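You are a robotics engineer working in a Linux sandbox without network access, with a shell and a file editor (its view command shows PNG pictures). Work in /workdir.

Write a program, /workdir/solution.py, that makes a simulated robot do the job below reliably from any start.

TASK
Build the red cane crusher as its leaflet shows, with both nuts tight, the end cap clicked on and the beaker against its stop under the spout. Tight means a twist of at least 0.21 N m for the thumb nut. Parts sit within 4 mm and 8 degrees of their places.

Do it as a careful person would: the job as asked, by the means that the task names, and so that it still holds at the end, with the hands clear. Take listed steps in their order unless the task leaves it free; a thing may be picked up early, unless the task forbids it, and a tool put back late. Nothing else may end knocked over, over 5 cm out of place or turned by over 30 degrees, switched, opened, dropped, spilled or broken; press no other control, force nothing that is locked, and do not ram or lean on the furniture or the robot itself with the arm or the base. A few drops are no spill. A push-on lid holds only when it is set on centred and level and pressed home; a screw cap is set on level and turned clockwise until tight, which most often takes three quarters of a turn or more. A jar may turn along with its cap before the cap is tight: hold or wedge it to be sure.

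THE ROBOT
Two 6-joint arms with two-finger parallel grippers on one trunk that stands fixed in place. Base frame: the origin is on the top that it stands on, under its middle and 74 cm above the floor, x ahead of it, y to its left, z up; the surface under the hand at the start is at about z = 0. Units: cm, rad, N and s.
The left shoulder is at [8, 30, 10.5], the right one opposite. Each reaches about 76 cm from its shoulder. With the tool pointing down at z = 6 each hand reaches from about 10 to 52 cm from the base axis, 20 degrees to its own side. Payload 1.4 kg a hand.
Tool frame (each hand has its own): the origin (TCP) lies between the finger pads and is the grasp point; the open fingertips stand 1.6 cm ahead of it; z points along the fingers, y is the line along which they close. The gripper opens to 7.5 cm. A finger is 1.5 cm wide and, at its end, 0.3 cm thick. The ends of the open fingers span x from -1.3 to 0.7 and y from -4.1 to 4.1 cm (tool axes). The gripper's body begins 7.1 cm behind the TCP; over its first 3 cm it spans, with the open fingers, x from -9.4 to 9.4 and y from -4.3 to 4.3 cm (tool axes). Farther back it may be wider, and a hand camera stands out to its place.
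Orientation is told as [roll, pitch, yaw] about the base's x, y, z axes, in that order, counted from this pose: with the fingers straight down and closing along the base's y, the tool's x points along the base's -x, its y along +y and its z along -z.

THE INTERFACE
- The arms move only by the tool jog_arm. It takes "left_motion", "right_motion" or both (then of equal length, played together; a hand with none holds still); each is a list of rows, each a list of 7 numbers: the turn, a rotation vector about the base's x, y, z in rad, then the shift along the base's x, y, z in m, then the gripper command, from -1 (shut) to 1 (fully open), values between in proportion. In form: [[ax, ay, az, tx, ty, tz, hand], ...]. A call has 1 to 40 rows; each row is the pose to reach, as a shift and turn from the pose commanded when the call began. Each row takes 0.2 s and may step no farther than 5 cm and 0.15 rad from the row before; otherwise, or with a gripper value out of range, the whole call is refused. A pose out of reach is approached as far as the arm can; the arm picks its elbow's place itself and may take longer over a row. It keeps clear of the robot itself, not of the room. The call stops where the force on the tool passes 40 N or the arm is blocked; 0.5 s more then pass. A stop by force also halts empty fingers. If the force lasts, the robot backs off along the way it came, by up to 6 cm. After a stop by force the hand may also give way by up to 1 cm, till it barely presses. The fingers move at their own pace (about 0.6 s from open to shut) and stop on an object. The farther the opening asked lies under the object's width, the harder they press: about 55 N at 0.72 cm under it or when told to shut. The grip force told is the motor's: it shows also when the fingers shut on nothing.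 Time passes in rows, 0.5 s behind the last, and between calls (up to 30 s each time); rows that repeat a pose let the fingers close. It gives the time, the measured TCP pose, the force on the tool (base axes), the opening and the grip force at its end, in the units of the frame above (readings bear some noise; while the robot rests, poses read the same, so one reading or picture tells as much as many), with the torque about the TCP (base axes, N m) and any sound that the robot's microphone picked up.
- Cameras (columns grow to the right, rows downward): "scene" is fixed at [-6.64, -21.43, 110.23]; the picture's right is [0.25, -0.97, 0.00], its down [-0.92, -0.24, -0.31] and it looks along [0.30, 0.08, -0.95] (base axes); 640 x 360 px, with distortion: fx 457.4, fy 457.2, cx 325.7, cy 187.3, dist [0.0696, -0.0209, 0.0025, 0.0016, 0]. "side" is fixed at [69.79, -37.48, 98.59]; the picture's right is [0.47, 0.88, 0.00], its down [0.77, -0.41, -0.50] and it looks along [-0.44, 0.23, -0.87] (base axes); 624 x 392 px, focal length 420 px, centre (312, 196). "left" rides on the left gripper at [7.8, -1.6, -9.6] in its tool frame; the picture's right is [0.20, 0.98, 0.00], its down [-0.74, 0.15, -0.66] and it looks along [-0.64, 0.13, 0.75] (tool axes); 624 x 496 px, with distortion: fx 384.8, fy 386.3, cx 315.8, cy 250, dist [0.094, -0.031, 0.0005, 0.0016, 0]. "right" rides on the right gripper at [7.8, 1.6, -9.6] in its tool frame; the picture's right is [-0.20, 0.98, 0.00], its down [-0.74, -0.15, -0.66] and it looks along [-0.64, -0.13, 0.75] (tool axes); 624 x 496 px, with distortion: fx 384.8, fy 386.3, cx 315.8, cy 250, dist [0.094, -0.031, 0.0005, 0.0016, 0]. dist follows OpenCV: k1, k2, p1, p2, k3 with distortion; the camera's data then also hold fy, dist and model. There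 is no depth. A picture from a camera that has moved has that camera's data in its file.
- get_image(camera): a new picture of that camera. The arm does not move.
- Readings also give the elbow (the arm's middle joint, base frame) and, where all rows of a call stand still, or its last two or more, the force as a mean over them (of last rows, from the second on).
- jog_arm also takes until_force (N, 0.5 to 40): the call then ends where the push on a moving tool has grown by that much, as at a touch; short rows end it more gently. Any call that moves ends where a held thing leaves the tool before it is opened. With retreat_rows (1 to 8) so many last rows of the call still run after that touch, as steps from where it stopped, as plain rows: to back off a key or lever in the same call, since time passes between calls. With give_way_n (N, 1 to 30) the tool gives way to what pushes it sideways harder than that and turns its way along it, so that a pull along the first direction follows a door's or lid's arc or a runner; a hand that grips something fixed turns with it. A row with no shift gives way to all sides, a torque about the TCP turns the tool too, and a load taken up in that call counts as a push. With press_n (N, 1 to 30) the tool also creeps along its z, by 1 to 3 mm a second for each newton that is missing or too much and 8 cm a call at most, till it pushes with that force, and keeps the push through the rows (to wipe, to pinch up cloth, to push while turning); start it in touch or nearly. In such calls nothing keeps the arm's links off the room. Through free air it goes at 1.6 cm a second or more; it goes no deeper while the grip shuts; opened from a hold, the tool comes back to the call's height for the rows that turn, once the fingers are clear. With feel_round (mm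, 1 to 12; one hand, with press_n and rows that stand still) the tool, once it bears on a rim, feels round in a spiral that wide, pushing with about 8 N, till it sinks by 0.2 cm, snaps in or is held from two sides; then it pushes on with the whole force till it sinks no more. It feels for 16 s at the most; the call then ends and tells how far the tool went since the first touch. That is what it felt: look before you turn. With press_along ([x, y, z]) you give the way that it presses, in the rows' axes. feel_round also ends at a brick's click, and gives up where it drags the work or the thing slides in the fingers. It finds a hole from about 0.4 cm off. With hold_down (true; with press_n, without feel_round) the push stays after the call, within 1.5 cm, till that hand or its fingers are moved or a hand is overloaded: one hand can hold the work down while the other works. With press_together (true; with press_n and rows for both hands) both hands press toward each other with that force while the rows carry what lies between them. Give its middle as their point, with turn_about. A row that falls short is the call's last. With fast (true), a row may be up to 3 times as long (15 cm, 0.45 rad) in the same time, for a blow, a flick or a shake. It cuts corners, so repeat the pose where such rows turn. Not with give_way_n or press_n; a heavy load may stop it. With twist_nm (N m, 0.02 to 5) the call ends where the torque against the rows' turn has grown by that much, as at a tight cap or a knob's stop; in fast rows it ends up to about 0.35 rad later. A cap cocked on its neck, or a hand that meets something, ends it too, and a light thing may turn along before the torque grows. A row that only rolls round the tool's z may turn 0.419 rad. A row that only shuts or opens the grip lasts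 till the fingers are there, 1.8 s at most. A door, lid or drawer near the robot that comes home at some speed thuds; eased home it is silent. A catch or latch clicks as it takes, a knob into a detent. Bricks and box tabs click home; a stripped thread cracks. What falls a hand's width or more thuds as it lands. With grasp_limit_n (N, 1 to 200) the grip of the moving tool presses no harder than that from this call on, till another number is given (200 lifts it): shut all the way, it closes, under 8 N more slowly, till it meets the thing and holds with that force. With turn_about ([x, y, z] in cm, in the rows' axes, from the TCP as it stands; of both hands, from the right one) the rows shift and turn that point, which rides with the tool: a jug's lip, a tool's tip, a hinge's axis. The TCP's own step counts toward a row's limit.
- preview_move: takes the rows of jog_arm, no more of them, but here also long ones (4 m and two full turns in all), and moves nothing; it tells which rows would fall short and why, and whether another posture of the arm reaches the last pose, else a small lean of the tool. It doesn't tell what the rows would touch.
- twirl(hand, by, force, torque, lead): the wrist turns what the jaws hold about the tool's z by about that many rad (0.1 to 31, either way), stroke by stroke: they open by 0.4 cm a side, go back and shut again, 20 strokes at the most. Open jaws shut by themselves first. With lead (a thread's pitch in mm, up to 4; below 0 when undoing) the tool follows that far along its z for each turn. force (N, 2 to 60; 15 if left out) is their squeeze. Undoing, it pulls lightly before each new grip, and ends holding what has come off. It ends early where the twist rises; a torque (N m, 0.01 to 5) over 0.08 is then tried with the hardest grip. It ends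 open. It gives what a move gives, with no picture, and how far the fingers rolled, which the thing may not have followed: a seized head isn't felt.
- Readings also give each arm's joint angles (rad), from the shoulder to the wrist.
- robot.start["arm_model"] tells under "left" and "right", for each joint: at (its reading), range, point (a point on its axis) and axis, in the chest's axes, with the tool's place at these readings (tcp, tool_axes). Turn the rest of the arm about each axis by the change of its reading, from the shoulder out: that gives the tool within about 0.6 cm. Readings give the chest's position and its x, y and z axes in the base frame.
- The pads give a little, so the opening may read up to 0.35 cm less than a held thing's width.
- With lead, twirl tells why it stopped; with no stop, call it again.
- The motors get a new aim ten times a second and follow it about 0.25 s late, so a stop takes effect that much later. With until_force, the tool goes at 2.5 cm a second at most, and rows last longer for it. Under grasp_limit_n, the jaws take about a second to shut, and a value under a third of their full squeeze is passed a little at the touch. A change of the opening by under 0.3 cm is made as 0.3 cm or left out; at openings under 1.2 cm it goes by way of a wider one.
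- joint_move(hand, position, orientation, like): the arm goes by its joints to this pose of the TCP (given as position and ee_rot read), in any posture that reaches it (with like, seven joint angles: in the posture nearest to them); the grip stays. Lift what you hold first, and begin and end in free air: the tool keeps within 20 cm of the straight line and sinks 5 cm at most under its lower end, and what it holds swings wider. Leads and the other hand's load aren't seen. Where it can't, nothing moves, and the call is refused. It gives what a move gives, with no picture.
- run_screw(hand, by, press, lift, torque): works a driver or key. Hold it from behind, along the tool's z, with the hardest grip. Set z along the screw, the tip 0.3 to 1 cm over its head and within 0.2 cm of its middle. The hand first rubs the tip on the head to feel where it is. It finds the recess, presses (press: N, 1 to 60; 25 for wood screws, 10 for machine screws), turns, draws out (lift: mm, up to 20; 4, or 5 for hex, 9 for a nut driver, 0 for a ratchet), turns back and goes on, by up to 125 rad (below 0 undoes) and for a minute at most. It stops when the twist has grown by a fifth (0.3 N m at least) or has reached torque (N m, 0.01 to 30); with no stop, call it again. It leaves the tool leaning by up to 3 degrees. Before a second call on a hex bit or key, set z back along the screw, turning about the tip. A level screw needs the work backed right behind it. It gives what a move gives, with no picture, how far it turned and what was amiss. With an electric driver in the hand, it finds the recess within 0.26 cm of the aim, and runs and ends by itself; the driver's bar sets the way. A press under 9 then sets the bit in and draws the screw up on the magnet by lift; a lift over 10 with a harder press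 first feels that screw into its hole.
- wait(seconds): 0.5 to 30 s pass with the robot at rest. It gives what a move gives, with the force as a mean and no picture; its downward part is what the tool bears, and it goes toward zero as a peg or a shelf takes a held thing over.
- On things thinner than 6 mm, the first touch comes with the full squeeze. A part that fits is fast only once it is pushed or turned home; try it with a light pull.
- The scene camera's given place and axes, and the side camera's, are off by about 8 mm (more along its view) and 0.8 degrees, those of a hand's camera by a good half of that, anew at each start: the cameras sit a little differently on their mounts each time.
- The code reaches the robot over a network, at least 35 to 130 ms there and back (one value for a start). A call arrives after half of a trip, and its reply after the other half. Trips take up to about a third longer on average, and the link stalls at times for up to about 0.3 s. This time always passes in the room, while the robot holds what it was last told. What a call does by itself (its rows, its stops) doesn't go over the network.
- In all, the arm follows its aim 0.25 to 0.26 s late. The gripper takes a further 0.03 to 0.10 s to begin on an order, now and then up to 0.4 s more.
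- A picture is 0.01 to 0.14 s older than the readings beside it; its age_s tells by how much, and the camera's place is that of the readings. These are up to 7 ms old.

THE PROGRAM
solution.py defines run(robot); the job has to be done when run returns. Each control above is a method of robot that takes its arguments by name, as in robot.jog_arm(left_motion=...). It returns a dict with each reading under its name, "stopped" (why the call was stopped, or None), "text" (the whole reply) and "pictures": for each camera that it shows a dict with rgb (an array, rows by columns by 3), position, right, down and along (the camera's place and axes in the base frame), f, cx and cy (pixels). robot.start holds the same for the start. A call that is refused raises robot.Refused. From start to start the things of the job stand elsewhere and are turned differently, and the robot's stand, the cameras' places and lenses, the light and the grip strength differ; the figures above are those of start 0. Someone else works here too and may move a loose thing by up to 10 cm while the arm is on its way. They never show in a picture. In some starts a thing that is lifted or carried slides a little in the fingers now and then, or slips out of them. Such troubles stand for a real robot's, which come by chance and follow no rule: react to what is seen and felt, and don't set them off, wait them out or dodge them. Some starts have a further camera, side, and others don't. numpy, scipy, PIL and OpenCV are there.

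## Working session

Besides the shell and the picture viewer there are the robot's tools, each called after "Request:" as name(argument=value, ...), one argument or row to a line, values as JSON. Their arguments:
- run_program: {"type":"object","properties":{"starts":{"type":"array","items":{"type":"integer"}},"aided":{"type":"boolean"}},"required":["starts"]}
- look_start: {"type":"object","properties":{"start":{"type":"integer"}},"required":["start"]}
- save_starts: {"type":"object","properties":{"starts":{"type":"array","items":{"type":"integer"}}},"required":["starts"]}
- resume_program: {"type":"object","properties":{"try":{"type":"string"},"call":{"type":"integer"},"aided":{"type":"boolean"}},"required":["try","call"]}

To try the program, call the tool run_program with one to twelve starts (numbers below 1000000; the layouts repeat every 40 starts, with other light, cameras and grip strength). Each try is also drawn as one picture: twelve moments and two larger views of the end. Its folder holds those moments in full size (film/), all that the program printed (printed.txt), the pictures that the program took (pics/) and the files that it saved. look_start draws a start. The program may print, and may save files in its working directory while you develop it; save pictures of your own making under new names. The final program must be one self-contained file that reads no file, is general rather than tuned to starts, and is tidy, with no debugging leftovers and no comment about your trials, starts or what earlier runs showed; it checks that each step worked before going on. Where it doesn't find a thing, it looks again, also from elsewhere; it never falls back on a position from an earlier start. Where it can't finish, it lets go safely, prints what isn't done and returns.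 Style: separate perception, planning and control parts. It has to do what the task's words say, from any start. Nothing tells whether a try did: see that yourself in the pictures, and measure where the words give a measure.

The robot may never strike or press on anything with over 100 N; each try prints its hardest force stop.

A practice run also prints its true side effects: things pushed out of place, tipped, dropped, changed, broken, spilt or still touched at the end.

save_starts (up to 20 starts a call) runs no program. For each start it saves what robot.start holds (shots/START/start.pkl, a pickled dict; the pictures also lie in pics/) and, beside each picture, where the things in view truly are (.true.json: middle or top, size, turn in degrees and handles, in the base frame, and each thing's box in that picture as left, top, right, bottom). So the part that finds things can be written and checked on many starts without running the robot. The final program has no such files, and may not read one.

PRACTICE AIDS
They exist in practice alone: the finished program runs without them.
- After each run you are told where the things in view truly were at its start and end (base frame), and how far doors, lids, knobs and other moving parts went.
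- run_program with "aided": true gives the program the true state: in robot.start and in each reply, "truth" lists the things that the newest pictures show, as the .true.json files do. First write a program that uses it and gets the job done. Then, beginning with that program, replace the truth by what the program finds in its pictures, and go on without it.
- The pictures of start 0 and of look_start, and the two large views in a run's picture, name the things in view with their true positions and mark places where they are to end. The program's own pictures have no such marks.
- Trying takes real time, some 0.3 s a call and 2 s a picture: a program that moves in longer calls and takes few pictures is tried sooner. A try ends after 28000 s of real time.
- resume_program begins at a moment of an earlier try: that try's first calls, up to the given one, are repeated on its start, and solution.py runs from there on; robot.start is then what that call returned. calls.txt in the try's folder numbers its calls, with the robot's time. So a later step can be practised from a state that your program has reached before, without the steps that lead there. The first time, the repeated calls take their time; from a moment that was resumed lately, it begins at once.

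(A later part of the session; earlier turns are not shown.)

Request:
run_program(
  starts=[80,81,82,83,85,95,33,35,78,39],
  aided=true,
)

```text
start 80: the program ran to its end; ended at 2313 s after 1069 calls; force stops 0; side effects: none; picture: runs/043_start80/film.png
truly, at the start (base frame, cm): crusher base middle [24.2, -6.3, 9.3], turned 106.0 degrees; juice beaker middle [32.4, 13.6, 3.6], turned 36.0 degrees; brass bush middle [18.2, 31.8, 2.1], turned -159.0 degrees; brass bush middle [20.4, 13.2, 2.1], turned 0.0 degrees; brass bush middle [28.6, 20.8, 2.1], turned 161.0 degrees; brass bush middle [43.0, 29.2, 2.1], turned 139.0 degrees; brass bush middle [39.3, 41.9, 0.9], turned -7.0 degrees; brass bush middle [28.2, 29.3, 2.1], turned 69.0 degrees; long roll middle [35.3, 26.4, 8.4], turned 79.0 degrees; short roll middle [17.6, 18.6, 6.9], turned 91.0 degrees; short roll middle [47.6, 8.3, 2.1], turned -5.0 degrees; spacer sleeve middle [32.4, -43.8, 5.4], turned -97.0 degrees; spacer sleeve middle [31.7, -49.5, 5.4], turned -97.0 degrees; top plate middle [40.5, -39.5, 2.6], turned -97.0 degrees; gear middle [27.7, -28.4, 2.2], turned -97.0 degrees; gear middle [26.7, -36.8, 2.2], turned -97.0 degrees
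truly, at the end (base frame, cm): crusher base middle [24.2, -6.3, 9.3], turned 106.0 degrees; juice beaker middle [29.6, -4.8, 4.2], turned 6.0 degrees; brass bush middle [21.7, -3.8, 16.9], turned -90.0 degrees; brass bush middle [19.4, -7.7, 9.1], turned -28.0 degrees; brass bush middle [21.8, -3.8, 9.1], turned 38.0 degrees; brass bush middle [19.5, -7.6, 16.9], turned 84.0 degrees; brass bush middle [23.5, -9.7, 16.9], turned -97.0 degrees; brass bush middle [23.5, -9.7, 9.1], turned 47.0 degrees; long roll middle [19.4, -7.6, 15.6], turned 19.0 degrees; short roll middle [21.7, -3.8, 14.1], turned 56.0 degrees; short roll middle [23.5, -9.7, 14.1], turned 165.0 degrees; spacer sleeve middle [23.4, -15.0, 12.1], turned -56.0 degrees; spacer sleeve middle [18.9, 0.7, 12.1], turned 18.0 degrees; top plate middle [21.1, -7.3, 16.7], turned 106.0 degrees; gear middle [19.5, -7.6, 18.8], turned -99.0 degrees; gear middle [21.8, -3.8, 18.8], turned -67.0 degrees
20 done  | 2 troubles, 286 pics, real 3381 cpu 321 sim 2313

start 81: the program ran to its end; ended at 1975 s after 970 calls; force stops 0; side effects: none; picture: runs/043_start81/film.png
truly, at the start (base frame, cm): crusher base middle [24.8, -6.5, 9.3], turned 25.0 degrees; juice beaker middle [25.8, 16.0, 3.6], turned -90.0 degrees; brass bush middle [31.7, 36.9, 2.1], turned 14.0 degrees; brass bush middle [20.6, 27.5, 2.1], turned -24.0 degrees; brass bush middle [20.2, 14.1, 2.1], turned 16.0 degrees; brass bush middle [42.5, 16.6, 2.1], turned -96.0 degrees; brass bush middle [33.9, 22.4, 2.1], turned -56.0 degrees; brass bush middle [15.3, 18.0, 0.9], turned 40.0 degrees; long roll middle [42.4, 30.9, 8.4], turned -63.0 degrees; short roll middle [41.9, 37.4, 6.9], turned -4.0 degrees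; short roll middle [36.5, 14.6, 6.9], turned 171.0 degrees; spacer sleeve middle [33.5, -42.7, 5.4], turned -90.0 degrees; spacer sleeve middle [33.5, -48.5, 5.4], turned -90.0 degrees; top plate middle [41.0, -37.5, 2.6], turned -90.0 degrees; gear middle [27.0, -28.0, 2.2], turned -90.0 degrees; gear middle [27.0, -36.5, 2.2], turned -90.0 degrees
truly, at the end (base frame, cm): crusher base middle [24.8, -6.5, 9.3], turned 25.0 degrees; juice beaker middle [27.2, -11.5, 4.2], turned 0.0 degrees; brass bush middle [21.4, -6.3, 16.9], turned -142.0 degrees; brass bush middle [26.9, -3.7, 16.9], turned -127.0 degrees; brass bush middle [22.6, -2.1, 9.1], turned -62.0 degrees; brass bush middle [26.8, -3.7, 9.1], turned 146.0 degrees; long roll middle [22.6, -2.1, 15.6], turned -128.0 degrees; short roll middle [21.3, -6.3, 14.1], turned -113.0 degrees; short roll middle [26.9, -3.8, 14.1], turned 161.0 degrees; spacer sleeve middle [16.0, -7.0, 12.1], turned 43.0 degrees; spacer sleeve middle [30.8, -0.1, 12.1], turned -10.0 degrees; top plate middle [23.5, -3.6, 16.7], turned 25.0 degrees; gear middle [22.6, -2.1, 18.8], turned 42.0 degrees; gear middle [26.8, -3.8, 18.8], turned 48.0 degrees; gear middle [21.3, -6.3, 18.8], turned 29.0 degrees; crusher crank middle [26.8, -0.3, 22.9], turned 23.0 degrees
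20 done  | 2 troubles, 264 pics, real 3040 cpu 212 sim 1975

start 82: the program ran to its end; ended at 2437 s after 1155 calls; force stops 0; side effects: none; picture: runs/043_start82/film.png
truly, at the start (base frame, cm): crusher base middle [33.6, 21.2, 9.3], turned -92.0 degrees; juice beaker middle [32.6, 40.3, 3.6], turned -12.0 degrees; brass bush middle [24.8, 44.3, 2.1], turned 135.0 degrees; brass bush middle [48.8, 65.7, 1.2], turned -120.0 degrees; brass bush middle [29.8, 47.2, 2.1], turned -146.0 degrees; brass bush middle [27.8, 68.6, 0.9], turned -40.0 degrees; brass bush middle [28.0, 60.5, 2.1], turned 88.0 degrees; brass bush middle [17.1, 47.1, 2.1], turned -14.0 degrees; long roll middle [7.4, 44.9, 2.2], turned -87.0 degrees; short roll middle [40.4, 57.9, 6.9], turned 170.0 degrees; short roll middle [39.5, 40.9, 6.9], turned -10.0 degrees; spacer sleeve middle [33.0, -16.3, 5.4], turned -95.0 degrees; spacer sleeve middle [32.4, -22.0, 5.4], turned -95.0 degrees; top plate middle [41.0, -11.8, 2.6], turned -95.0 degrees; gear middle [17.2, -0.7, 2.0], turned 173.0 degrees; gear middle [26.3, -7.3, 2.2], turned -101.0 degrees
truly, at the end (base frame, cm): crusher base middle [33.6, 21.2, 9.3], turned -92.0 degrees; juice beaker middle [28.0, 21.3, 4.2], turned 78.0 degrees; brass bush middle [38.5, 21.0, 9.1], turned 83.0 degrees; brass bush middle [35.4, 24.2, 16.9], turned 57.0 degrees; brass bush middle [35.1, 18.0, 9.1], turned 147.0 degrees; brass bush middle [35.1, 18.0, 16.9], turned 170.0 degrees; brass bush middle [38.6, 20.9, 16.9], turned 55.0 degrees; brass bush middle [35.3, 24.2, 9.1], turned -36.0 degrees; long roll middle [38.6, 20.9, 15.6], turned 137.0 degrees; short roll middle [35.4, 24.2, 14.1], turned 87.0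 degrees; short roll middle [35.1, 18.0, 14.1], turned -64.0 degrees; spacer sleeve middle [37.1, 29.3, 12.1], turned -34.0 degrees; spacer sleeve middle [36.5, 12.9, 12.1], turned -101.0 degrees; top plate middle [36.8, 21.1, 16.7], turned -92.0 degrees; gear middle [35.2, 18.0, 18.8], turned 6.0 degrees; gear middle [38.6, 20.9, 18.8], turned -29.0 degrees
20 done  | 7 troubles, 324 pics, real 3607 cpu 288 sim 2437

start 83: the program ran to its end; ended at 2097 s after 986 calls; force stops 0; side effects: none; picture: runs/043_start83/film.png
truly, at the start (base frame, cm): crusher base middle [28.2, 4.1, 9.3], turned -91.0 degrees; juice beaker middle [27.0, 30.5, 3.6], turned 79.0 degrees; brass bush middle [28.0, 46.3, 2.1], turned 34.0 degrees; brass bush middle [41.1, 32.7, 2.2], turned -24.0 degrees; brass bush middle [26.3, 22.7, 2.1], turned 54.0 degrees; brass bush middle [16.4, 27.6, 2.1], turned -100.0 degrees; brass bush middle [16.2, 37.5, 2.1], turned -53.0 degrees; long roll middle [47.5, 35.2, 2.2], turned -175.0 degrees; short roll middle [29.7, 39.3, 6.9], turned -37.0 degrees; short roll middle [35.0, 22.0, 6.9], turned -114.0 degrees; spacer sleeve middle [33.5, -32.7, 5.4], turned -90.0 degrees; spacer sleeve middle [33.5, -38.5, 5.4], turned -90.0 degrees; top plate middle [41.0, -27.5, 2.6], turned -90.0 degrees; gear middle [27.9, -33.8, 2.2], turned 95.0 degrees; gear middle [27.0, -26.5, 2.2], turned -90.0 degrees; gear middle [27.7, -42.3, 1.9], turned -2.0 degrees
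truly, at the end (base frame, cm): crusher base middle [28.2, 4.1, 9.3], turned -91.0 degrees; juice beaker middle [22.6, 4.2, 4.2], turned 174.0 degrees; brass bush middle [29.8, 1.0, 16.9], turned 2.0 degrees; brass bush middle [29.8, 7.2, 16.9], turned -39.0 degrees; brass bush middle [33.1, 4.0, 9.1], turned 67.0 degrees; brass bush middle [29.8, 1.1, 9.1], turned 94.0 degrees; long roll middle [33.1, 4.0, 15.6], turned -148.0 degrees; short roll middle [29.8, 7.3, 14.1], turned -97.0 degrees; short roll middle [29.8, 1.0, 14.1], turned -152.0 degrees; spacer sleeve middle [31.5, 12.3, 12.1], turned -38.0 degrees; spacer sleeve middle [31.3, -4.1, 12.1], turned 23.0 degrees; top plate middle [31.4, 4.1, 16.7], turned -91.0 degrees; gear middle [29.8, 1.0, 18.8], turned 104.0 degrees; gear middle [33.1, 4.0, 18.8], turned -66.0 degrees; gear middle [29.8, 7.2, 18.8], turned 142.0 degrees; crusher crank middle [33.1, -0.5, 22.9], turned -90.0 degrees
20 done  | 2 troubles, 257 pics, real 3639 cpu 249 sim 2097

start 85: the program ran to its end; ended at 2504 s after 1176 calls; force stops 0; side effects: none; picture: runs/043_start85/film.png
truly, at the start (base frame, cm): crusher base middle [26.8, -7.3, 9.3], turned -92.0 degrees; juice beaker middle [29.8, 17.1, 3.6], turned -14.0 degrees; brass bush middle [18.6, 35.5, 2.1], turned 77.0 degrees; brass bush middle [16.7, 13.9, 2.1], turned -11.0 degrees; brass bush middle [18.6, 21.4, 2.1], turned -138.0 degrees; brass bush middle [19.5, 29.8, 2.1], turned -173.0 degrees; brass bush middle [25.2, 24.3, 2.1], turned 45.0 degrees; brass bush middle [23.5, 12.3, 2.1], turned -177.0 degrees; long roll middle [46.4, 12.7, 2.1], turned 72.0 degrees; short roll middle [39.7, 29.4, 6.9], turned 119.0 degrees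; short roll middle [31.3, 10.1, 5.7], turned -101.0 degrees; spacer sleeve middle [31.0, -42.8, 5.4], turned -89.0 degrees; spacer sleeve middle [31.1, -48.6, 5.4], turned -89.0 degrees; top plate middle [38.5, -37.5, 2.6], turned -89.0 degrees; gear middle [24.4, -28.1, 2.2], turned -89.0 degrees; gear middle [24.5, -36.6, 2.2], turned -89.0 degrees
truly, at the end (base frame, cm): crusher base middle [26.8, -7.3, 9.3], turned -92.0 degrees; juice beaker middle [21.2, -7.1, 4.2], turned -47.0 degrees; brass bush middle [28.2, -10.5, 16.9], turned 51.0 degrees; brass bush middle [31.7, -7.5, 9.1], turned 13.0 degrees; brass bush middle [28.2, -10.5, 9.1], turned 169.0 degrees; brass bush middle [31.7, -7.5, 16.9], turned 148.0 degrees; brass bush middle [28.5, -4.2, 9.1], turned -18.0 degrees; brass bush middle [28.5, -4.2, 16.9], turned -69.0 degrees; long roll middle [31.7, -7.5, 15.6], turned 95.0 degrees; short roll middle [28.5, -4.2, 14.1], turned 82.0 degrees; short roll middle [28.2, -10.5, 14.1], turned -109.0 degrees; spacer sleeve middle [30.3, 0.8, 12.1], turned -31.0 degrees; spacer sleeve middle [29.8, -15.6, 12.1], turned -51.0 degrees; top plate middle [30.0, -7.4, 16.7], turned -92.0 degrees; gear middle [31.7, -7.5, 18.8], turned -107.0 degrees; gear middle [28.2, -10.5, 18.8], turned -95.0 degrees
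20 done  | 6 troubles, 322 pics, real 3553 cpu 276 sim 2504

start 95: the program ran to its end; ended at 2548 s after 1145 calls; force stops 0; side effects: none; picture: runs/043_start95/film.png
truly, at the start (base frame, cm): crusher base middle [26.5, -5.9, 9.3], turned -25.0 degrees; juice beaker middle [26.5, 14.0, 3.6], turned -90.0 degrees; brass bush middle [15.9, 26.0, 0.9], turned -170.0 degrees; brass bush middle [29.8, 26.5, 2.1], turned -90.0 degrees; brass bush middle [21.4, 33.1, 2.1], turned 96.0 degrees; brass bush middle [31.3, 42.0, 0.9], turned 3.0 degrees; brass bush middle [27.0, 37.2, 2.1], turned 1.0 degrees; brass bush middle [45.2, 8.6, 1.0], turned 1.0 degrees; long roll middle [49.6, 24.6, 2.1], turned -31.0 degrees; short roll middle [44.9, 25.8, 3.3], turned 177.0 degrees; short roll middle [33.2, 12.6, 6.9], turned 96.0 degrees; spacer sleeve middle [33.9, -43.4, 5.4], turned -93.0 degrees; spacer sleeve middle [33.6, -49.1, 5.4], turned -93.0 degrees; top plate middle [41.7, -38.6, 2.6], turned -93.0 degrees; gear middle [28.2, -28.3, 2.2], turned -93.0 degrees; gear middle [27.6, -38.4, 2.2], turned -98.0 degrees
truly, at the end (base frame, cm): crusher base middle [26.5, -5.9, 9.3], turned -25.0 degrees; juice beaker middle [24.1, -11.1, 4.2], turned 19.0 degrees; brass bush middle [24.4, -3.3, 16.9], turned 127.0 degrees; brass bush middle [28.6, -1.5, 9.1], turned -83.0 degrees; brass bush middle [29.9, -5.8, 9.1], turned -11.0 degrees; brass bush middle [30.0, -5.8, 16.9], turned -10.0 degrees; brass bush middle [24.4, -3.3, 9.1], turned -114.0 degrees; long roll middle [28.6, -1.5, 15.6], turned 0.0 degrees; short roll middle [24.4, -3.3, 14.1], turned 109.0 degrees; short roll middle [30.0, -5.8, 14.1], turned 53.0 degrees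; spacer sleeve middle [20.5, 0.5, 12.1], turned 30.0 degrees; spacer sleeve middle [35.3, -6.5, 12.1], turned 30.0 degrees; top plate middle [27.8, -3.0, 16.7], turned -25.0 degrees; gear middle [28.6, -1.4, 18.8], turned 7.0 degrees; gear middle [29.9, -5.8, 18.8], turned 44.0 degrees; gear middle [24.4, -3.2, 18.8], turned 169.0 degrees
20 done  | 3 troubles, 318 pics, real 3691 cpu 344 sim 2548

start 33: the program ran to its end; ended at 2113 s after 1022 calls; force stops 0; side effects: none; picture: runs/043_start33/film.png
truly, at the start (base frame, cm): crusher base middle [23.7, 2.9, 9.3], turned 101.0 degrees; juice beaker middle [31.6, 21.4, 3.6], turned -134.0 degrees; brass bush middle [18.3, 28.1, 2.1], turned -90.0 degrees; brass bush middle [29.0, 51.2, 0.9], turned -155.0 degrees; brass bush middle [41.7, 51.4, 0.9], turned 110.0 degrees; brass bush middle [44.8, 37.3, 2.1], turned 173.0 degrees; brass bush middle [33.6, 33.0, 2.1], turned 88.0 degrees; brass bush middle [42.7, 19.6, 2.1], turned 174.0 degrees; long roll middle [40.0, 33.5, 8.6], turned -90.0 degrees; short roll middle [22.9, 35.4, 6.9], turned -30.0 degrees; short roll middle [40.0, 25.0, 7.1], turned -90.0 degrees; spacer sleeve middle [33.4, -35.3, 5.4], turned -93.0 degrees; spacer sleeve middle [33.1, -41.1, 5.4], turned -93.0 degrees; top plate middle [41.1, -30.6, 2.6], turned -93.0 degrees; gear middle [27.7, -20.3, 2.2], turned -93.0 degrees; gear middle [27.2, -28.8, 2.2], turned -93.0 degrees
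truly, at the end (base frame, cm): crusher base middle [23.7, 2.9, 9.3], turned 101.0 degrees; juice beaker middle [29.2, 3.9, 4.2], turned -164.0 degrees; brass bush middle [21.5, 5.6, 9.1], turned -170.0 degrees; brass bush middle [21.5, 5.6, 16.9], turned 98.0 degrees; brass bush middle [22.7, -0.4, 16.9], turned 158.0 degrees; brass bush middle [18.9, 2.1, 16.9], turned 124.0 degrees; brass bush middle [22.7, -0.4, 9.1], turned 30.0 degrees; brass bush middle [18.9, 2.0, 9.1], turned 143.0 degrees; long roll middle [18.8, 2.1, 15.6], turned -170.0 degrees; short roll middle [22.7, -0.4, 14.1], turned -99.0 degrees; short roll middle [21.5, 5.6, 14.1], turned -133.0 degrees; spacer sleeve middle [22.2, -5.7, 12.1], turned -2.0 degrees; spacer sleeve middle [19.0, 10.3, 12.1], turned -120.0 degrees; top plate middle [20.5, 2.3, 16.7], turned 101.0 degrees; gear middle [18.9, 2.1, 18.8], turned -115.0 degrees; gear middle [21.5, 5.6, 18.8], turned 27.0 degrees
20 done  | 1 troubles, 277 pics, real 3178 cpu 264 sim 2113

start 35: the program ran to its end; ended at 1853 s after 902 calls; force stops 0; side effects: none; picture: runs/043_start35/film.png
truly, at the start (base frame, cm): crusher base middle [30.0, 13.2, 9.3], turned -22.0 degrees; juice beaker middle [32.8, 33.3, 3.6], turned 85.0 degrees; brass bush middle [16.8, 58.4, 0.9], turned -111.0 degrees; brass bush middle [40.4, 31.6, 2.1], turned -169.0 degrees; brass bush middle [17.6, 49.2, 2.1], turned 104.0 degrees; brass bush middle [25.6, 53.8, 2.1], turned 171.0 degrees; brass bush middle [23.7, 30.0, 2.1], turned 52.0 degrees; brass bush middle [34.9, 39.0, 2.1], turned -170.0 degrees; long roll middle [25.5, 38.0, 8.4], turned 35.0 degrees; short roll middle [40.0, 52.0, 7.1], turned -90.0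 degrees; short roll middle [16.2, 33.7, 5.7], turned -83.0 degrees; spacer sleeve middle [31.3, -24.2, 5.4], turned -96.0 degrees; spacer sleeve middle [30.7, -29.9, 5.4], turned -96.0 degrees; top plate middle [39.4, -19.8, 2.6], turned -96.0 degrees; gear middle [26.5, -8.8, 2.2], turned -96.0 degrees; gear middle [25.6, -17.3, 2.2], turned -96.0 degrees
truly, at the end (base frame, cm): crusher base middle [30.0, 13.2, 9.3], turned -22.0 degrees; juice beaker middle [27.9, 7.9, 4.2], turned 167.0 degrees; brass bush middle [27.7, 15.8, 16.9], turned 94.0 degrees; brass bush middle [33.5, 13.5, 9.1], turned 136.0 degrees; brass bush middle [31.9, 17.5, 16.9], turned -45.0 degrees; brass bush middle [33.5, 13.5, 16.9], turned 33.0 degrees; brass bush middle [31.7, 17.7, 9.1], turned 117.0 degrees; brass bush middle [27.7, 15.9, 9.1], turned 123.0 degrees; long roll middle [31.9, 17.6, 15.6], turned -9.0 degrees; short roll middle [33.5, 13.5, 14.1], turned 164.0 degrees; short roll middle [27.8, 15.9, 14.1], turned 178.0 degrees; spacer sleeve middle [38.8, 13.1, 12.1], turned -73.0 degrees; spacer sleeve middle [23.6, 19.2, 12.1], turned -79.0 degrees; top plate middle [31.2, 16.2, 16.7], turned -22.0 degrees; gear middle [31.9, 17.5, 18.8], turned -46.0 degrees; gear middle [33.6, 13.5, 18.8], turned -74.0 degrees
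20 done  | 1 troubles, 235 pics, real 2940 cpu 193 sim 1853

start 78: the program ran to its end; ended at 2472 s after 1174 calls; force stops 0; side effects: none; picture: runs/043_start78/film.png
truly, at the start (base frame, cm): crusher base middle [31.4, 2.8, 9.3], turned -105.0 degrees; juice beaker middle [29.7, 22.6, 3.6], turned 122.0 degrees; brass bush middle [20.2, 24.9, 2.1], turned 87.0 degrees; brass bush middle [35.0, 43.7, 2.1], turned 165.0 degrees; brass bush middle [24.3, 36.5, 2.1], turned 71.0 degrees; brass bush middle [37.5, 21.9, 2.1], turned -22.0 degrees; brass bush middle [32.5, 30.4, 2.1], turned -117.0 degrees; brass bush middle [31.2, 52.2, 0.9], turned 93.0 degrees; long roll middle [40.0, 33.5, 8.6], turned -90.0 degrees; short roll middle [23.4, 46.1, 6.9], turned -28.0 degrees; short roll middle [54.5, 44.6, 2.4], turned -90.0 degrees; spacer sleeve middle [34.3, -33.3, 5.4], turned -91.0 degrees; spacer sleeve middle [34.2, -39.1, 5.4], turned -91.0 degrees; top plate middle [41.9, -28.2, 2.6], turned -91.0 degrees; gear middle [28.1, -18.5, 2.2], turned -91.0 degrees; gear middle [18.8, -33.4, 2.2], turned 19.0 degrees
truly, at the end (base frame, cm): crusher base middle [31.4, 2.8, 9.3], turned -105.0 degrees; juice beaker middle [26.0, 4.3, 4.2], turned -138.0 degrees; brass bush middle [32.0, -0.5, 9.1], turned 141.0 degrees; brass bush middle [32.0, -0.5, 16.9], turned 115.0 degrees; brass bush middle [36.0, 1.6, 16.9], turned 69.0 degrees; brass bush middle [33.8, 5.4, 16.9], turned -126.0 degrees; long roll middle [36.0, 1.6, 15.6], turned -139.0 degrees; short roll middle [32.1, -0.5, 14.1], turned -122.0 degrees; short roll middle [33.8, 5.4, 14.1], turned -30.0 degrees; spacer sleeve middle [36.6, 9.9, 12.1], turned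 77.0 degrees; spacer sleeve middle [32.3, -5.9, 12.1], turned -70.0 degrees; top plate middle [34.4, 2.0, 16.7], turned -105.0 degrees; gear middle [36.0, 1.6, 18.8], turned -64.0 degrees; gear middle [33.7, 5.3, 18.8], turned 22.0 degrees; gear middle [32.1, -0.5, 18.8], turned -76.0 degrees; crusher crank middle [34.8, -2.7, 22.9], turned -105.0 degrees
20 done  | 5 troubles, 333 pics, real 3576 cpu 296 sim 2472

start 39: the program ran to its end; ended at 1951 s after 995 calls; force stops 0; side effects: none; picture: runs/043_start39/film.png
truly, at the start (base frame, cm): crusher base middle [27.8, 3.5, 9.3], turned -158.0 degrees; juice beaker middle [22.2, 20.8, 3.6], turned -171.0 degrees; brass bush middle [17.1, 34.0, 2.1], turned 137.0 degrees; brass bush middle [42.9, 46.7, 1.1], turned 81.0 degrees; brass bush middle [33.1, 20.3, 2.1], turned -151.0 degrees; brass bush middle [40.9, 30.1, 2.1], turned -174.0 degrees; brass bush middle [16.4, 21.6, 2.1], turned 87.0 degrees; brass bush middle [43.8, 24.7, 2.1], turned 11.0 degrees; long roll middle [34.7, 28.3, 8.4], turned 125.0 degrees; short roll middle [30.3, 55.7, 2.1], turned -172.0 degrees; short roll middle [22.3, 28.1, 6.9], turned -150.0 degrees; spacer sleeve middle [34.5, -31.3, 5.4], turned -85.0 degrees; spacer sleeve middle [34.9, -37.1, 5.4], turned -85.0 degrees; top plate middle [41.5, -25.5, 2.6], turned -85.0 degrees; gear middle [26.8, -17.2, 2.2], turned -85.0 degrees; gear middle [26.2, -31.1, 2.2], turned -136.0 degrees
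truly, at the end (base frame, cm): crusher base middle [27.8, 3.5, 9.3], turned -158.0 degrees; juice beaker middle [25.7, 8.7, 4.2], turned 173.0 degrees; brass bush middle [31.2, 3.1, 16.9], turned 120.0 degrees; brass bush middle [25.5, 0.9, 16.9], turned 38.0 degrees; brass bush middle [29.6, -1.0, 9.1], turned -174.0 degrees; brass bush middle [29.5, -1.0, 16.9], turned 179.0 degrees; brass bush middle [25.5, 0.9, 9.1], turned 137.0 degrees; brass bush middle [31.3, 3.1, 9.1], turned -32.0 degrees; long roll middle [29.6, -1.0, 15.6], turned 83.0 degrees; short roll middle [31.3, 3.1, 14.1], turned -52.0 degrees; short roll middle [25.4, 0.9, 14.1], turned 148.0 degrees; spacer sleeve middle [36.6, 3.5, 12.1], turned -103.0 degrees; spacer sleeve middle [21.4, -2.6, 12.1], turned -58.0 degrees; top plate middle [29.0, 0.5, 16.7], turned -158.0 degrees; gear middle [29.5, -1.0, 18.8], turned -23.0 degrees; gear middle [25.4, 0.9, 18.8], turned -43.0 degrees
20 done  | 1 troubles, 269 pics, real 3054 cpu 226 sim 1951
```

```bash
cd /workdir; ./keep.sh 043; ./tr.sh 043 700 | sed 's/stopped in row [0-9]* ([a-z]* hand): //g; s/; commanded pose is now measured one//g' | grep -v '^$'; for f in runs/043_start*/log.txt; do echo -n "$(basename $(dirname $f)): "; awk '/^LEG 8/{p=1} /^LEG 9/{p=0} p' $f | grep -E "^slide -0.25|^settle|^to go|^VERIFY top" | awk '/^slide/{p=1} p' | sed -e 's/  */ /g;s/\[ /[/g;s/ \]/]/g;s/VERIFY top plate/V/' | tr '\n' ';' | cut -c1-420; echo; done; ls runs/043_start80 | grep -v -E "^v[0-9]|^ck_"; ls runs/043_start80/film
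```

```text
-- 043_start33
 1 11: left arm stopped on its way (held thing left tool);
-- 043_start35
 1 10: bush is not where it was;
-- 043_start39
 1 12: thumb nut is not where it was;
-- 043_start78
 1 1: bush has slipped from fingers; 1 2: bush is not where it was; 1 15: right arm stopped on its way (held thing left tool); 1 16: right arm stopped on its way (held thing left tool); 1 18: right arm stopped on its way (held thing left tool);
-- 043_start80
 1 1: bush has shifted in fingers; 1 8: fingers did not get top plate;
-- 043_start81
 1 12: thumb nut is not where it was; 1 18: end cap is not where it was;
-- 043_start82
 4 3: left arm stopped on its way (left hand out of reach, approached as far as arm can); 1 11: fingers did not get bush; 1 15: gear does not sit well; 1 16: gear is not where it was;
-- 043_start83
 1 13: thumb nut is not where it was; 1 18: right arm stopped on its way (right hand out of reach, approached as far as arm can);
-- 043_start85
 1 0: right arm stopped on its way (held thing left tool); 1 0: left arm stopped on its way (held thing left tool); 1 9: bush has shifted in fingers; 1 11: left arm stopped on its way (held thing left tool); 1 16: right arm stopped on its way (held thing left tool); 1 16: right arm stopped on its way (held thing left tool);
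-- 043_start95
 1 1: bush is not where it was; 1 10: fingers did not get bush; 1 17: fingers did not get crank;
043_start33: slide -0.25 0.36 [0.06 0.08 0.] [0.4, -2.5, 11.2];to go [0.76 0.13];settle 0.73 [-0.04 0.09 0.] [0.5, -8.4, 15.1];to go [0.75 0.87];settle 0.76 [-0.08 0.08 0.] [-0.2, -9.5, 16.5];to go [0.75 0.84];settle 0.16 [0.06 -0.01 0.] [2.1, -0.7, 6.1];to go [-0.05 -0.];V 0.84 555.17 [0.07 -0.02 0.15] [0.22 0.5] 0.3;

043_start35: slide -0.25 0.0 [-0. 0. 0.] [-0.6, 2.2, 5.6];to go [0.15 0.03];V 0.9 556.63 [-0.07 0.04 0.08] [0.05 0.08] 0.19;

043_start39: slide -0.25 0.02 [-0.03 0.01 -0.] [0.5, -0.2, -0.8];to go [0.04 0.13];V 0.93 766.82 [0.02 -0.06 -0.05] [0.3 0.61] -0.27;

043_start78: slide -0.25 0.27 [-0.05 0.02 0.] [-0.3, -1.7, 8.6];to go [0.8 -0.01];settle 0.41 [0.04 0.04 -0.] [0.8, 0.4, 7.9];to go [0.02 0.72];settle 0.66 [-0.07 0.1 0.] [-1.2, -1.9, 11.6];to go [0.75 0.67];settle 0.11 [0.09 0.02 -0.] [1.6, -0.1, 2.0];to go [0.03 0.04];V 0.9 480.46 [0.01 -0.07 0.07] [0.04 -0.02] 0.01;

043_start80: slide -0.25 0.65 [-0.06 -0.21 -0.] [-2.6, 13.0, 4.7];to go [0.8 0.83];settle 0.42 [0.11 -0.01 0.] [-3.7, 8.8, 4.9];to go [0.05 0.03];V 0.86 422.84 [-0.09 0.01 0.06] [-0.05 0.03] -0.23;

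043_start81: slide -0.25 0.04 [0.04 -0.03 0.] [0.5, 0.7, 6.0];to go [0.05 0.07];V 0.92 700.53 [0.02 -0.06 0.07] [0.17 0.11] -0.1;

043_start82: slide -0.25 0.59 [-0.03 0.06 0.] [-0.5, -0.6, 0.8];to go [0.98 0.54];settle 0.76 [-0.01 0.14 0.] [-2.3, -4.6, 2.4];to go [0.96 0.6];settle 1.03 [-0.16 0.11 0.] [-4.1, -10.5, 6.5];to go [0.61 0.58];settle 0.0 [-0.01 -0.03 -0.] [0.6, 0.1, 1.5];to go [0.28 0.08];V 0.85 437.66 [-0.13 0.04 -0.05] [0.26 0.23] 0.14;

043_start83: slide -0.25 -0.08 [0. -0.04 0.] [2.0, 1.6, 3.3];to go [-0.01 0.02];V 0.93 388.41 [-0.04 -0. 0.09] [-0.21 0.09] -0.46;

043_start85: slide -0.25 -0.08 [0.02 0.08 -0.] [1.0, -0.7, 3.8];to go [-0.04 -0.18];V 0.89 459.5 [-0.12 0.01 -0.07] [0.24 0.27] 0.33;

043_start95: slide -0.25 0.03 [-0. -0.04 0.] [0.7, -0.2, 0.7];to go [0.06 0.05];V 0.84 570.26 [-0.06 -0.05 0.08] [0.1 -0.16] 0.15;

calls.txt
film
film.png
keep
log.txt
meta.pkl
pics
printed.txt
scene.pkl
solution.py
00_0s.png
01_58s.png
02_106s.png
03_213s.png
04_377s.png
05_525s.png
06_819s.png
07_1074s.png
08_1326s.png
09_1640s.png
10_1918s.png
11_2313s.png
```

```bash
cd /workdir; cat > dev/endcheck.py <<'EOF'
# endcheck.py RUN : true end state of aided runs, in the base's frame, from the last pictures
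import sys,glob,pickle,numpy as np
for d in sorted(glob.glob(f'/workdir/runs/{sys.argv[1]}_start*')):
    m=pickle.load(open(d+'/meta.pkl','rb'));out={}
    for x in m[-14:]:
        T=x['truth'] or [];b=[t for t in T if t['name']=='crusher base']
        if not b: continue
        b=b[0];a=np.radians(b['yaw']);R=np.array([[np.cos(a),np.sin(a),0],[-np.sin(a),np.cos(a),0],[0,0,1]])
        for n in {t['name'] for t in T}:
            L=[(tuple(np.round(R@(np.array(t['centre'])-b['centre']),1)+[0,0,9.3]),t['tilt'],round((t['yaw']-b['yaw']+180)%360-180)) for t in T if t['name']==n]
            if len(L)>=len(out.get(n,[])): out[n]=sorted(L)
    f=lambda n,y=0:' '.join('(%.1f %.1f %.1f t%d%s)'%(*p,t,' y%d'%w if y else '') for p,t,w in out.get(n,[]))
    print(d[-7:],'nuts',f('thumb nut'),'crank',f('crusher crank',1),'cap',*[f(n) for n in out if 'cap' in n],'beaker',f('juice beaker'))
EOF
python3 dev/endcheck.py 042; python3 dev/endcheck.py 043; grep -h "^twist" runs/043_start*/log.txt | tr '\n' ';'
```

```text
start44 nuts  crank  cap beaker (-25.7 -10.2 3.6 t0)
start52 nuts  crank  cap beaker (0.0 -5.6 4.2 t0)
start58 nuts  crank  cap beaker (0.0 -5.6 4.2 t0)
start62 nuts  crank  cap beaker (-0.1 -5.6 4.2 t0)
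start67 nuts  crank  cap beaker (0.0 -5.6 4.2 t0)
start68 nuts  crank  cap beaker (-0.1 -5.8 4.2 t0)
start69 nuts  crank  cap beaker (0.0 -5.6 4.2 t0)
start71 nuts  crank  cap beaker (0.1 -5.6 4.2 t0)
start72 nuts  crank  cap beaker (0.0 -5.6 4.2 t0)
start76 nuts  crank  cap beaker (0.1 -5.7 4.2 t0)
start33 nuts  crank  cap beaker (-0.1 -5.6 4.2 t0)
start35 nuts  crank  cap beaker (0.0 -5.7 4.2 t0)
start39 nuts  crank  cap beaker (0.0 -5.6 4.2 t0)
start78 nuts  crank  cap beaker (-0.1 -5.6 4.2 t0)
start80 nuts  crank  cap beaker (0.0 -5.6 4.2 t0)
start81 nuts  crank  cap beaker (0.1 -5.5 4.2 t0)
start82 nuts  crank  cap beaker (0.1 -5.6 4.2 t0)
start83 nuts  crank  cap beaker (0.0 -5.6 4.2 t0)
start85 nuts  crank  cap beaker (0.0 -5.6 4.2 t0)
start95 nuts  crank  cap beaker (0.0 -5.7 4.2 t0)
twist 0.48 0.47;twist 0.53 0.49;twist 0.58 0.47;twist 0.51 0.47;twist 0.48 0.47;twist 0.63 0.47;twist 0.49 0.48;twist 0.5 0.47;twist 0.54 0.48;twist 0.5 0.47;twist 0.49 0.47;twist 0.5 0.48;twist 0.5 0.47;twist 0.5 0.46;twist 0.5 0.48;twist 0.51 0.47;twist 0.62 0.49;twist 0.57 0.48;twist 0.55 0.49;twist 0.56 0.48;
```

View /workdir/runs/043_start80/film.png

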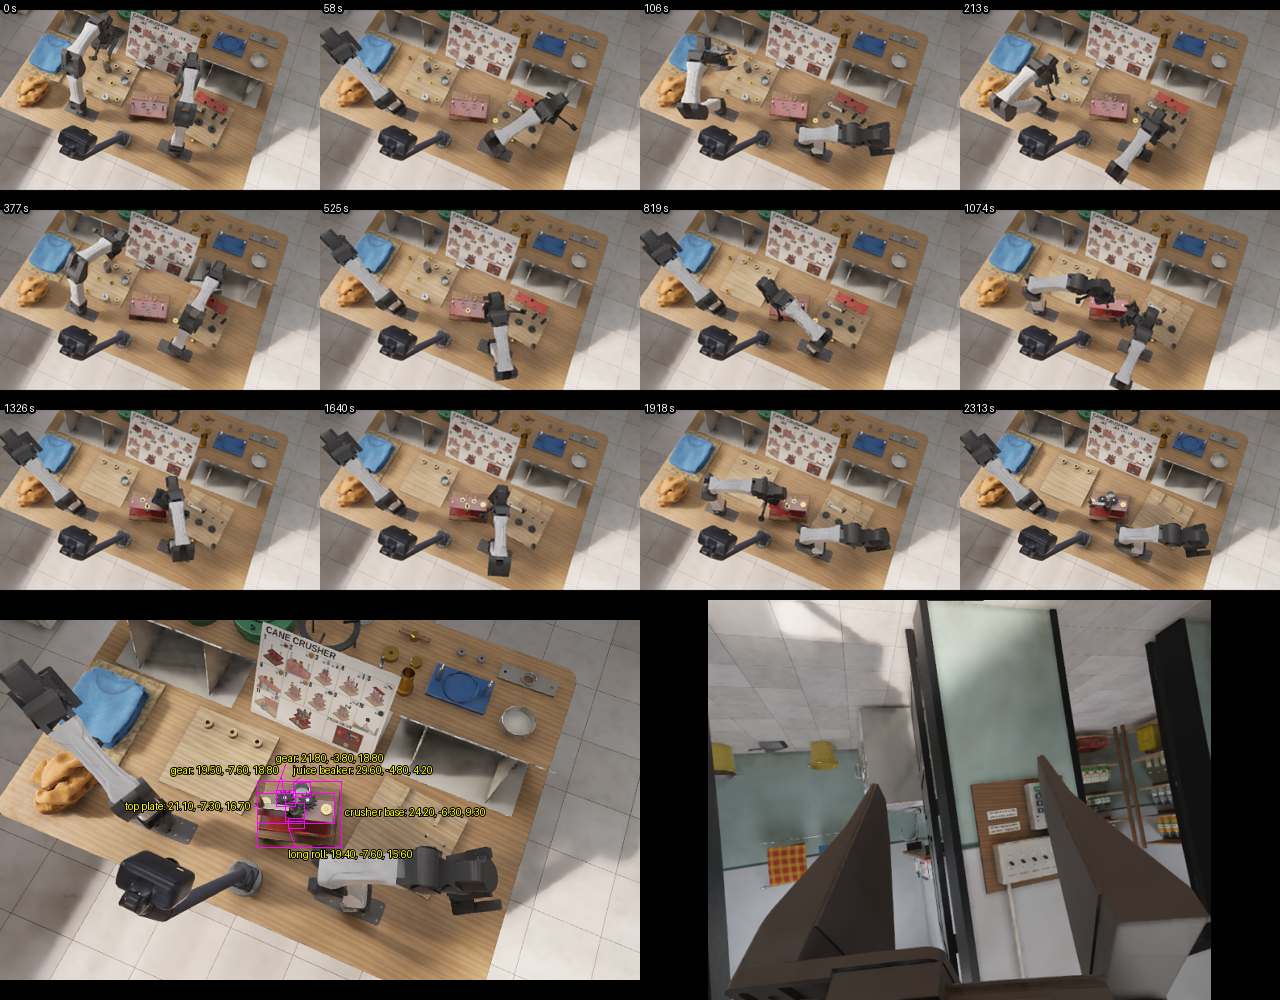

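```bash
cd /workdir; ls runs/043_start80/pics | wc -l; ls runs/043_start80/pics | tail -4; cat runs/043_start80/pics/$(ls runs/043_start80/pics | grep json | tail -1) | head -c 900; echo; tail -3 runs/043_start80/calls.txt | cut -c1-200; ls runs/042_start52/pics | wc -l; ls runs/039_start60/pics | wc -l; cat tmp/mont.py 2>/dev/null || cat mont.py
```

```text
580
998_right.json
998_right.png
999_left.json
999_left.png
{"position": [4.57, 16.15, 28.3], "right": [0.5268, 0.694, -0.4907], "down": [0.3835, 0.3212, 0.8659], "along": [0.7585, -0.6443, -0.0971], "f": 384.8, "cx": 315.8, "cy": 250.0, "fy": 386.3, "dist": [0.094, -0.031, 0.0005, 0.0016, 0], "model": "radial", "age_s": 0.015}
1067 2299.6 s get_image
1068 2305.9 s jog_arm
1069 2313.2 s jog_arm
586
542
import sys,cv2,glob,numpy as np,pickle
def mont(ims,cols=3,out='/workdir/tmp/a.png',scale=1):
    h=max(i.shape[0] for i in ims);w=max(i.shape[1] for i in ims)
    ims=[cv2.copyMakeBorder(i,0,h-i.shape[0],0,w-i.shape[1],cv2.BORDER_CONSTANT) for i in ims]
    while len(ims)%cols: ims.append(np.zeros_like(ims[0]))
    m=np.vstack([np.hstack(ims[i:i+cols]) for i in range(0,len(ims),cols)])
    if scale!=1: m=cv2.resize(m,None,fx=scale,fy=scale,interpolation=cv2.INTER_CUBIC if scale>1 else cv2.INTER_AREA)
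    cv2.imwrite(out,m)
if __name__=='__main__':
    run=glob.glob(f'/workdir/runs/{sys.argv[1]}*')[0]; cols=int(sys.argv[2]); sc=float(sys.argv[3])
    ims=[]
    for n in sys.argv[4:]:
        d=pickle.load(open(f'{run}/p{int(n):03d}.pkl','rb'))
        im=d['r']['pictures'][d['cam']]['rgb'][:,:,::-1]
        if d['cam'] in('left','right'): im=im[::-1,::-1]
        im=np.ascontiguousarray(im); cv2.putText(im,n,(5,25),0,0.8,(0,255,255),2); ims.append(im)
    mont(ims,cols,scale=sc)
```

```bash
cd /workdir; cat > dev/endview.py <<'EOF'
# endview.py RUN [starts] : the last two close pictures of the crusher's top in each try -> tmp/a.png
import sys,glob,json,os,cv2,numpy as np
sys.path.insert(0,'/workdir/tmp')
from mont import mont
def base(s):
    for f in glob.glob(f'/workdir/shots/{s%40}/**/*.true.json',recursive=True):
        T=json.load(open(f));T=T if isinstance(T,list) else T.get('things',[])
        for t in T:
            if t['name']=='crusher base': return np.array(t['centre'][:2])+(np.array([3,-1.5]) if s%40==12 else 0),np.radians(t['yaw'])
ims=[]
for d in sorted(glob.glob(f'/workdir/runs/{sys.argv[1]}_start*'),key=lambda d:int(d.split('start')[-1])):
    s=int(d.split('start')[-1])
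    if len(sys.argv)>2 and str(s) not in sys.argv[2:]: continue
    c,a=base(s);P=np.r_[c+3.5*np.array([-np.sin(a),np.cos(a)]),19.5];got=[]
    for f in sorted(glob.glob(d+'/pics/*.png'),key=lambda f:-int(os.path.basename(f).split('_')[0]))[:40]:
        j=json.load(open(f[:-3]+'json'));v=P-j['position'];z=v@j['along']
        if z<15 or v[2]>-4: continue
        u=np.array([v@j['right'],v@j['down']])/z*j['f']+[j['cx'],j['cy']]
        if not(110<u[0]<514 and 70<u[1]<330): continue
        up=-np.array([j['right'][2],j['down'][2]]);up=up/np.linalg.norm(up) if np.linalg.norm(up)>.3 else np.array([0,-1.])
        k=380/(25*j['f']/z);R=k*np.array([[up[1],-up[0]],up]);A=np.c_[R,[190,150]-R@u]
        im=cv2.warpAffine((255*(cv2.imread(f)/255.)**.75).astype(np.uint8),A,(380,300),flags=cv2.INTER_CUBIC)
        cv2.putText(im,'%d: %s'%(s,os.path.basename(f).split('_')[0]),(5,22),0,.7,(0,255,255),2);got.append(im)
        if len(got)==2: break
    ims+=got+[np.zeros((300,380,3),np.uint8)]*(2-len(got))
mont(ims,4,'/workdir/tmp/a.png')
EOF
ls shots | tr '\n' ' '; ls shots/0 shots/0/* | head; python3 dev/endview.py 043
```

```text
0 1 10 11 12 13 14 15 16 17 18 19 2 20 21 22 23 24 25 26 27 28 29 3 30 31 32 33 34 35 36 37 38 39 4 5 6 7 8 9 shots/0/start.pkl

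shots/0:
pics
start.pkl

shots/0/pics:
000_left.json
000_left.png
000_left.true.json
```

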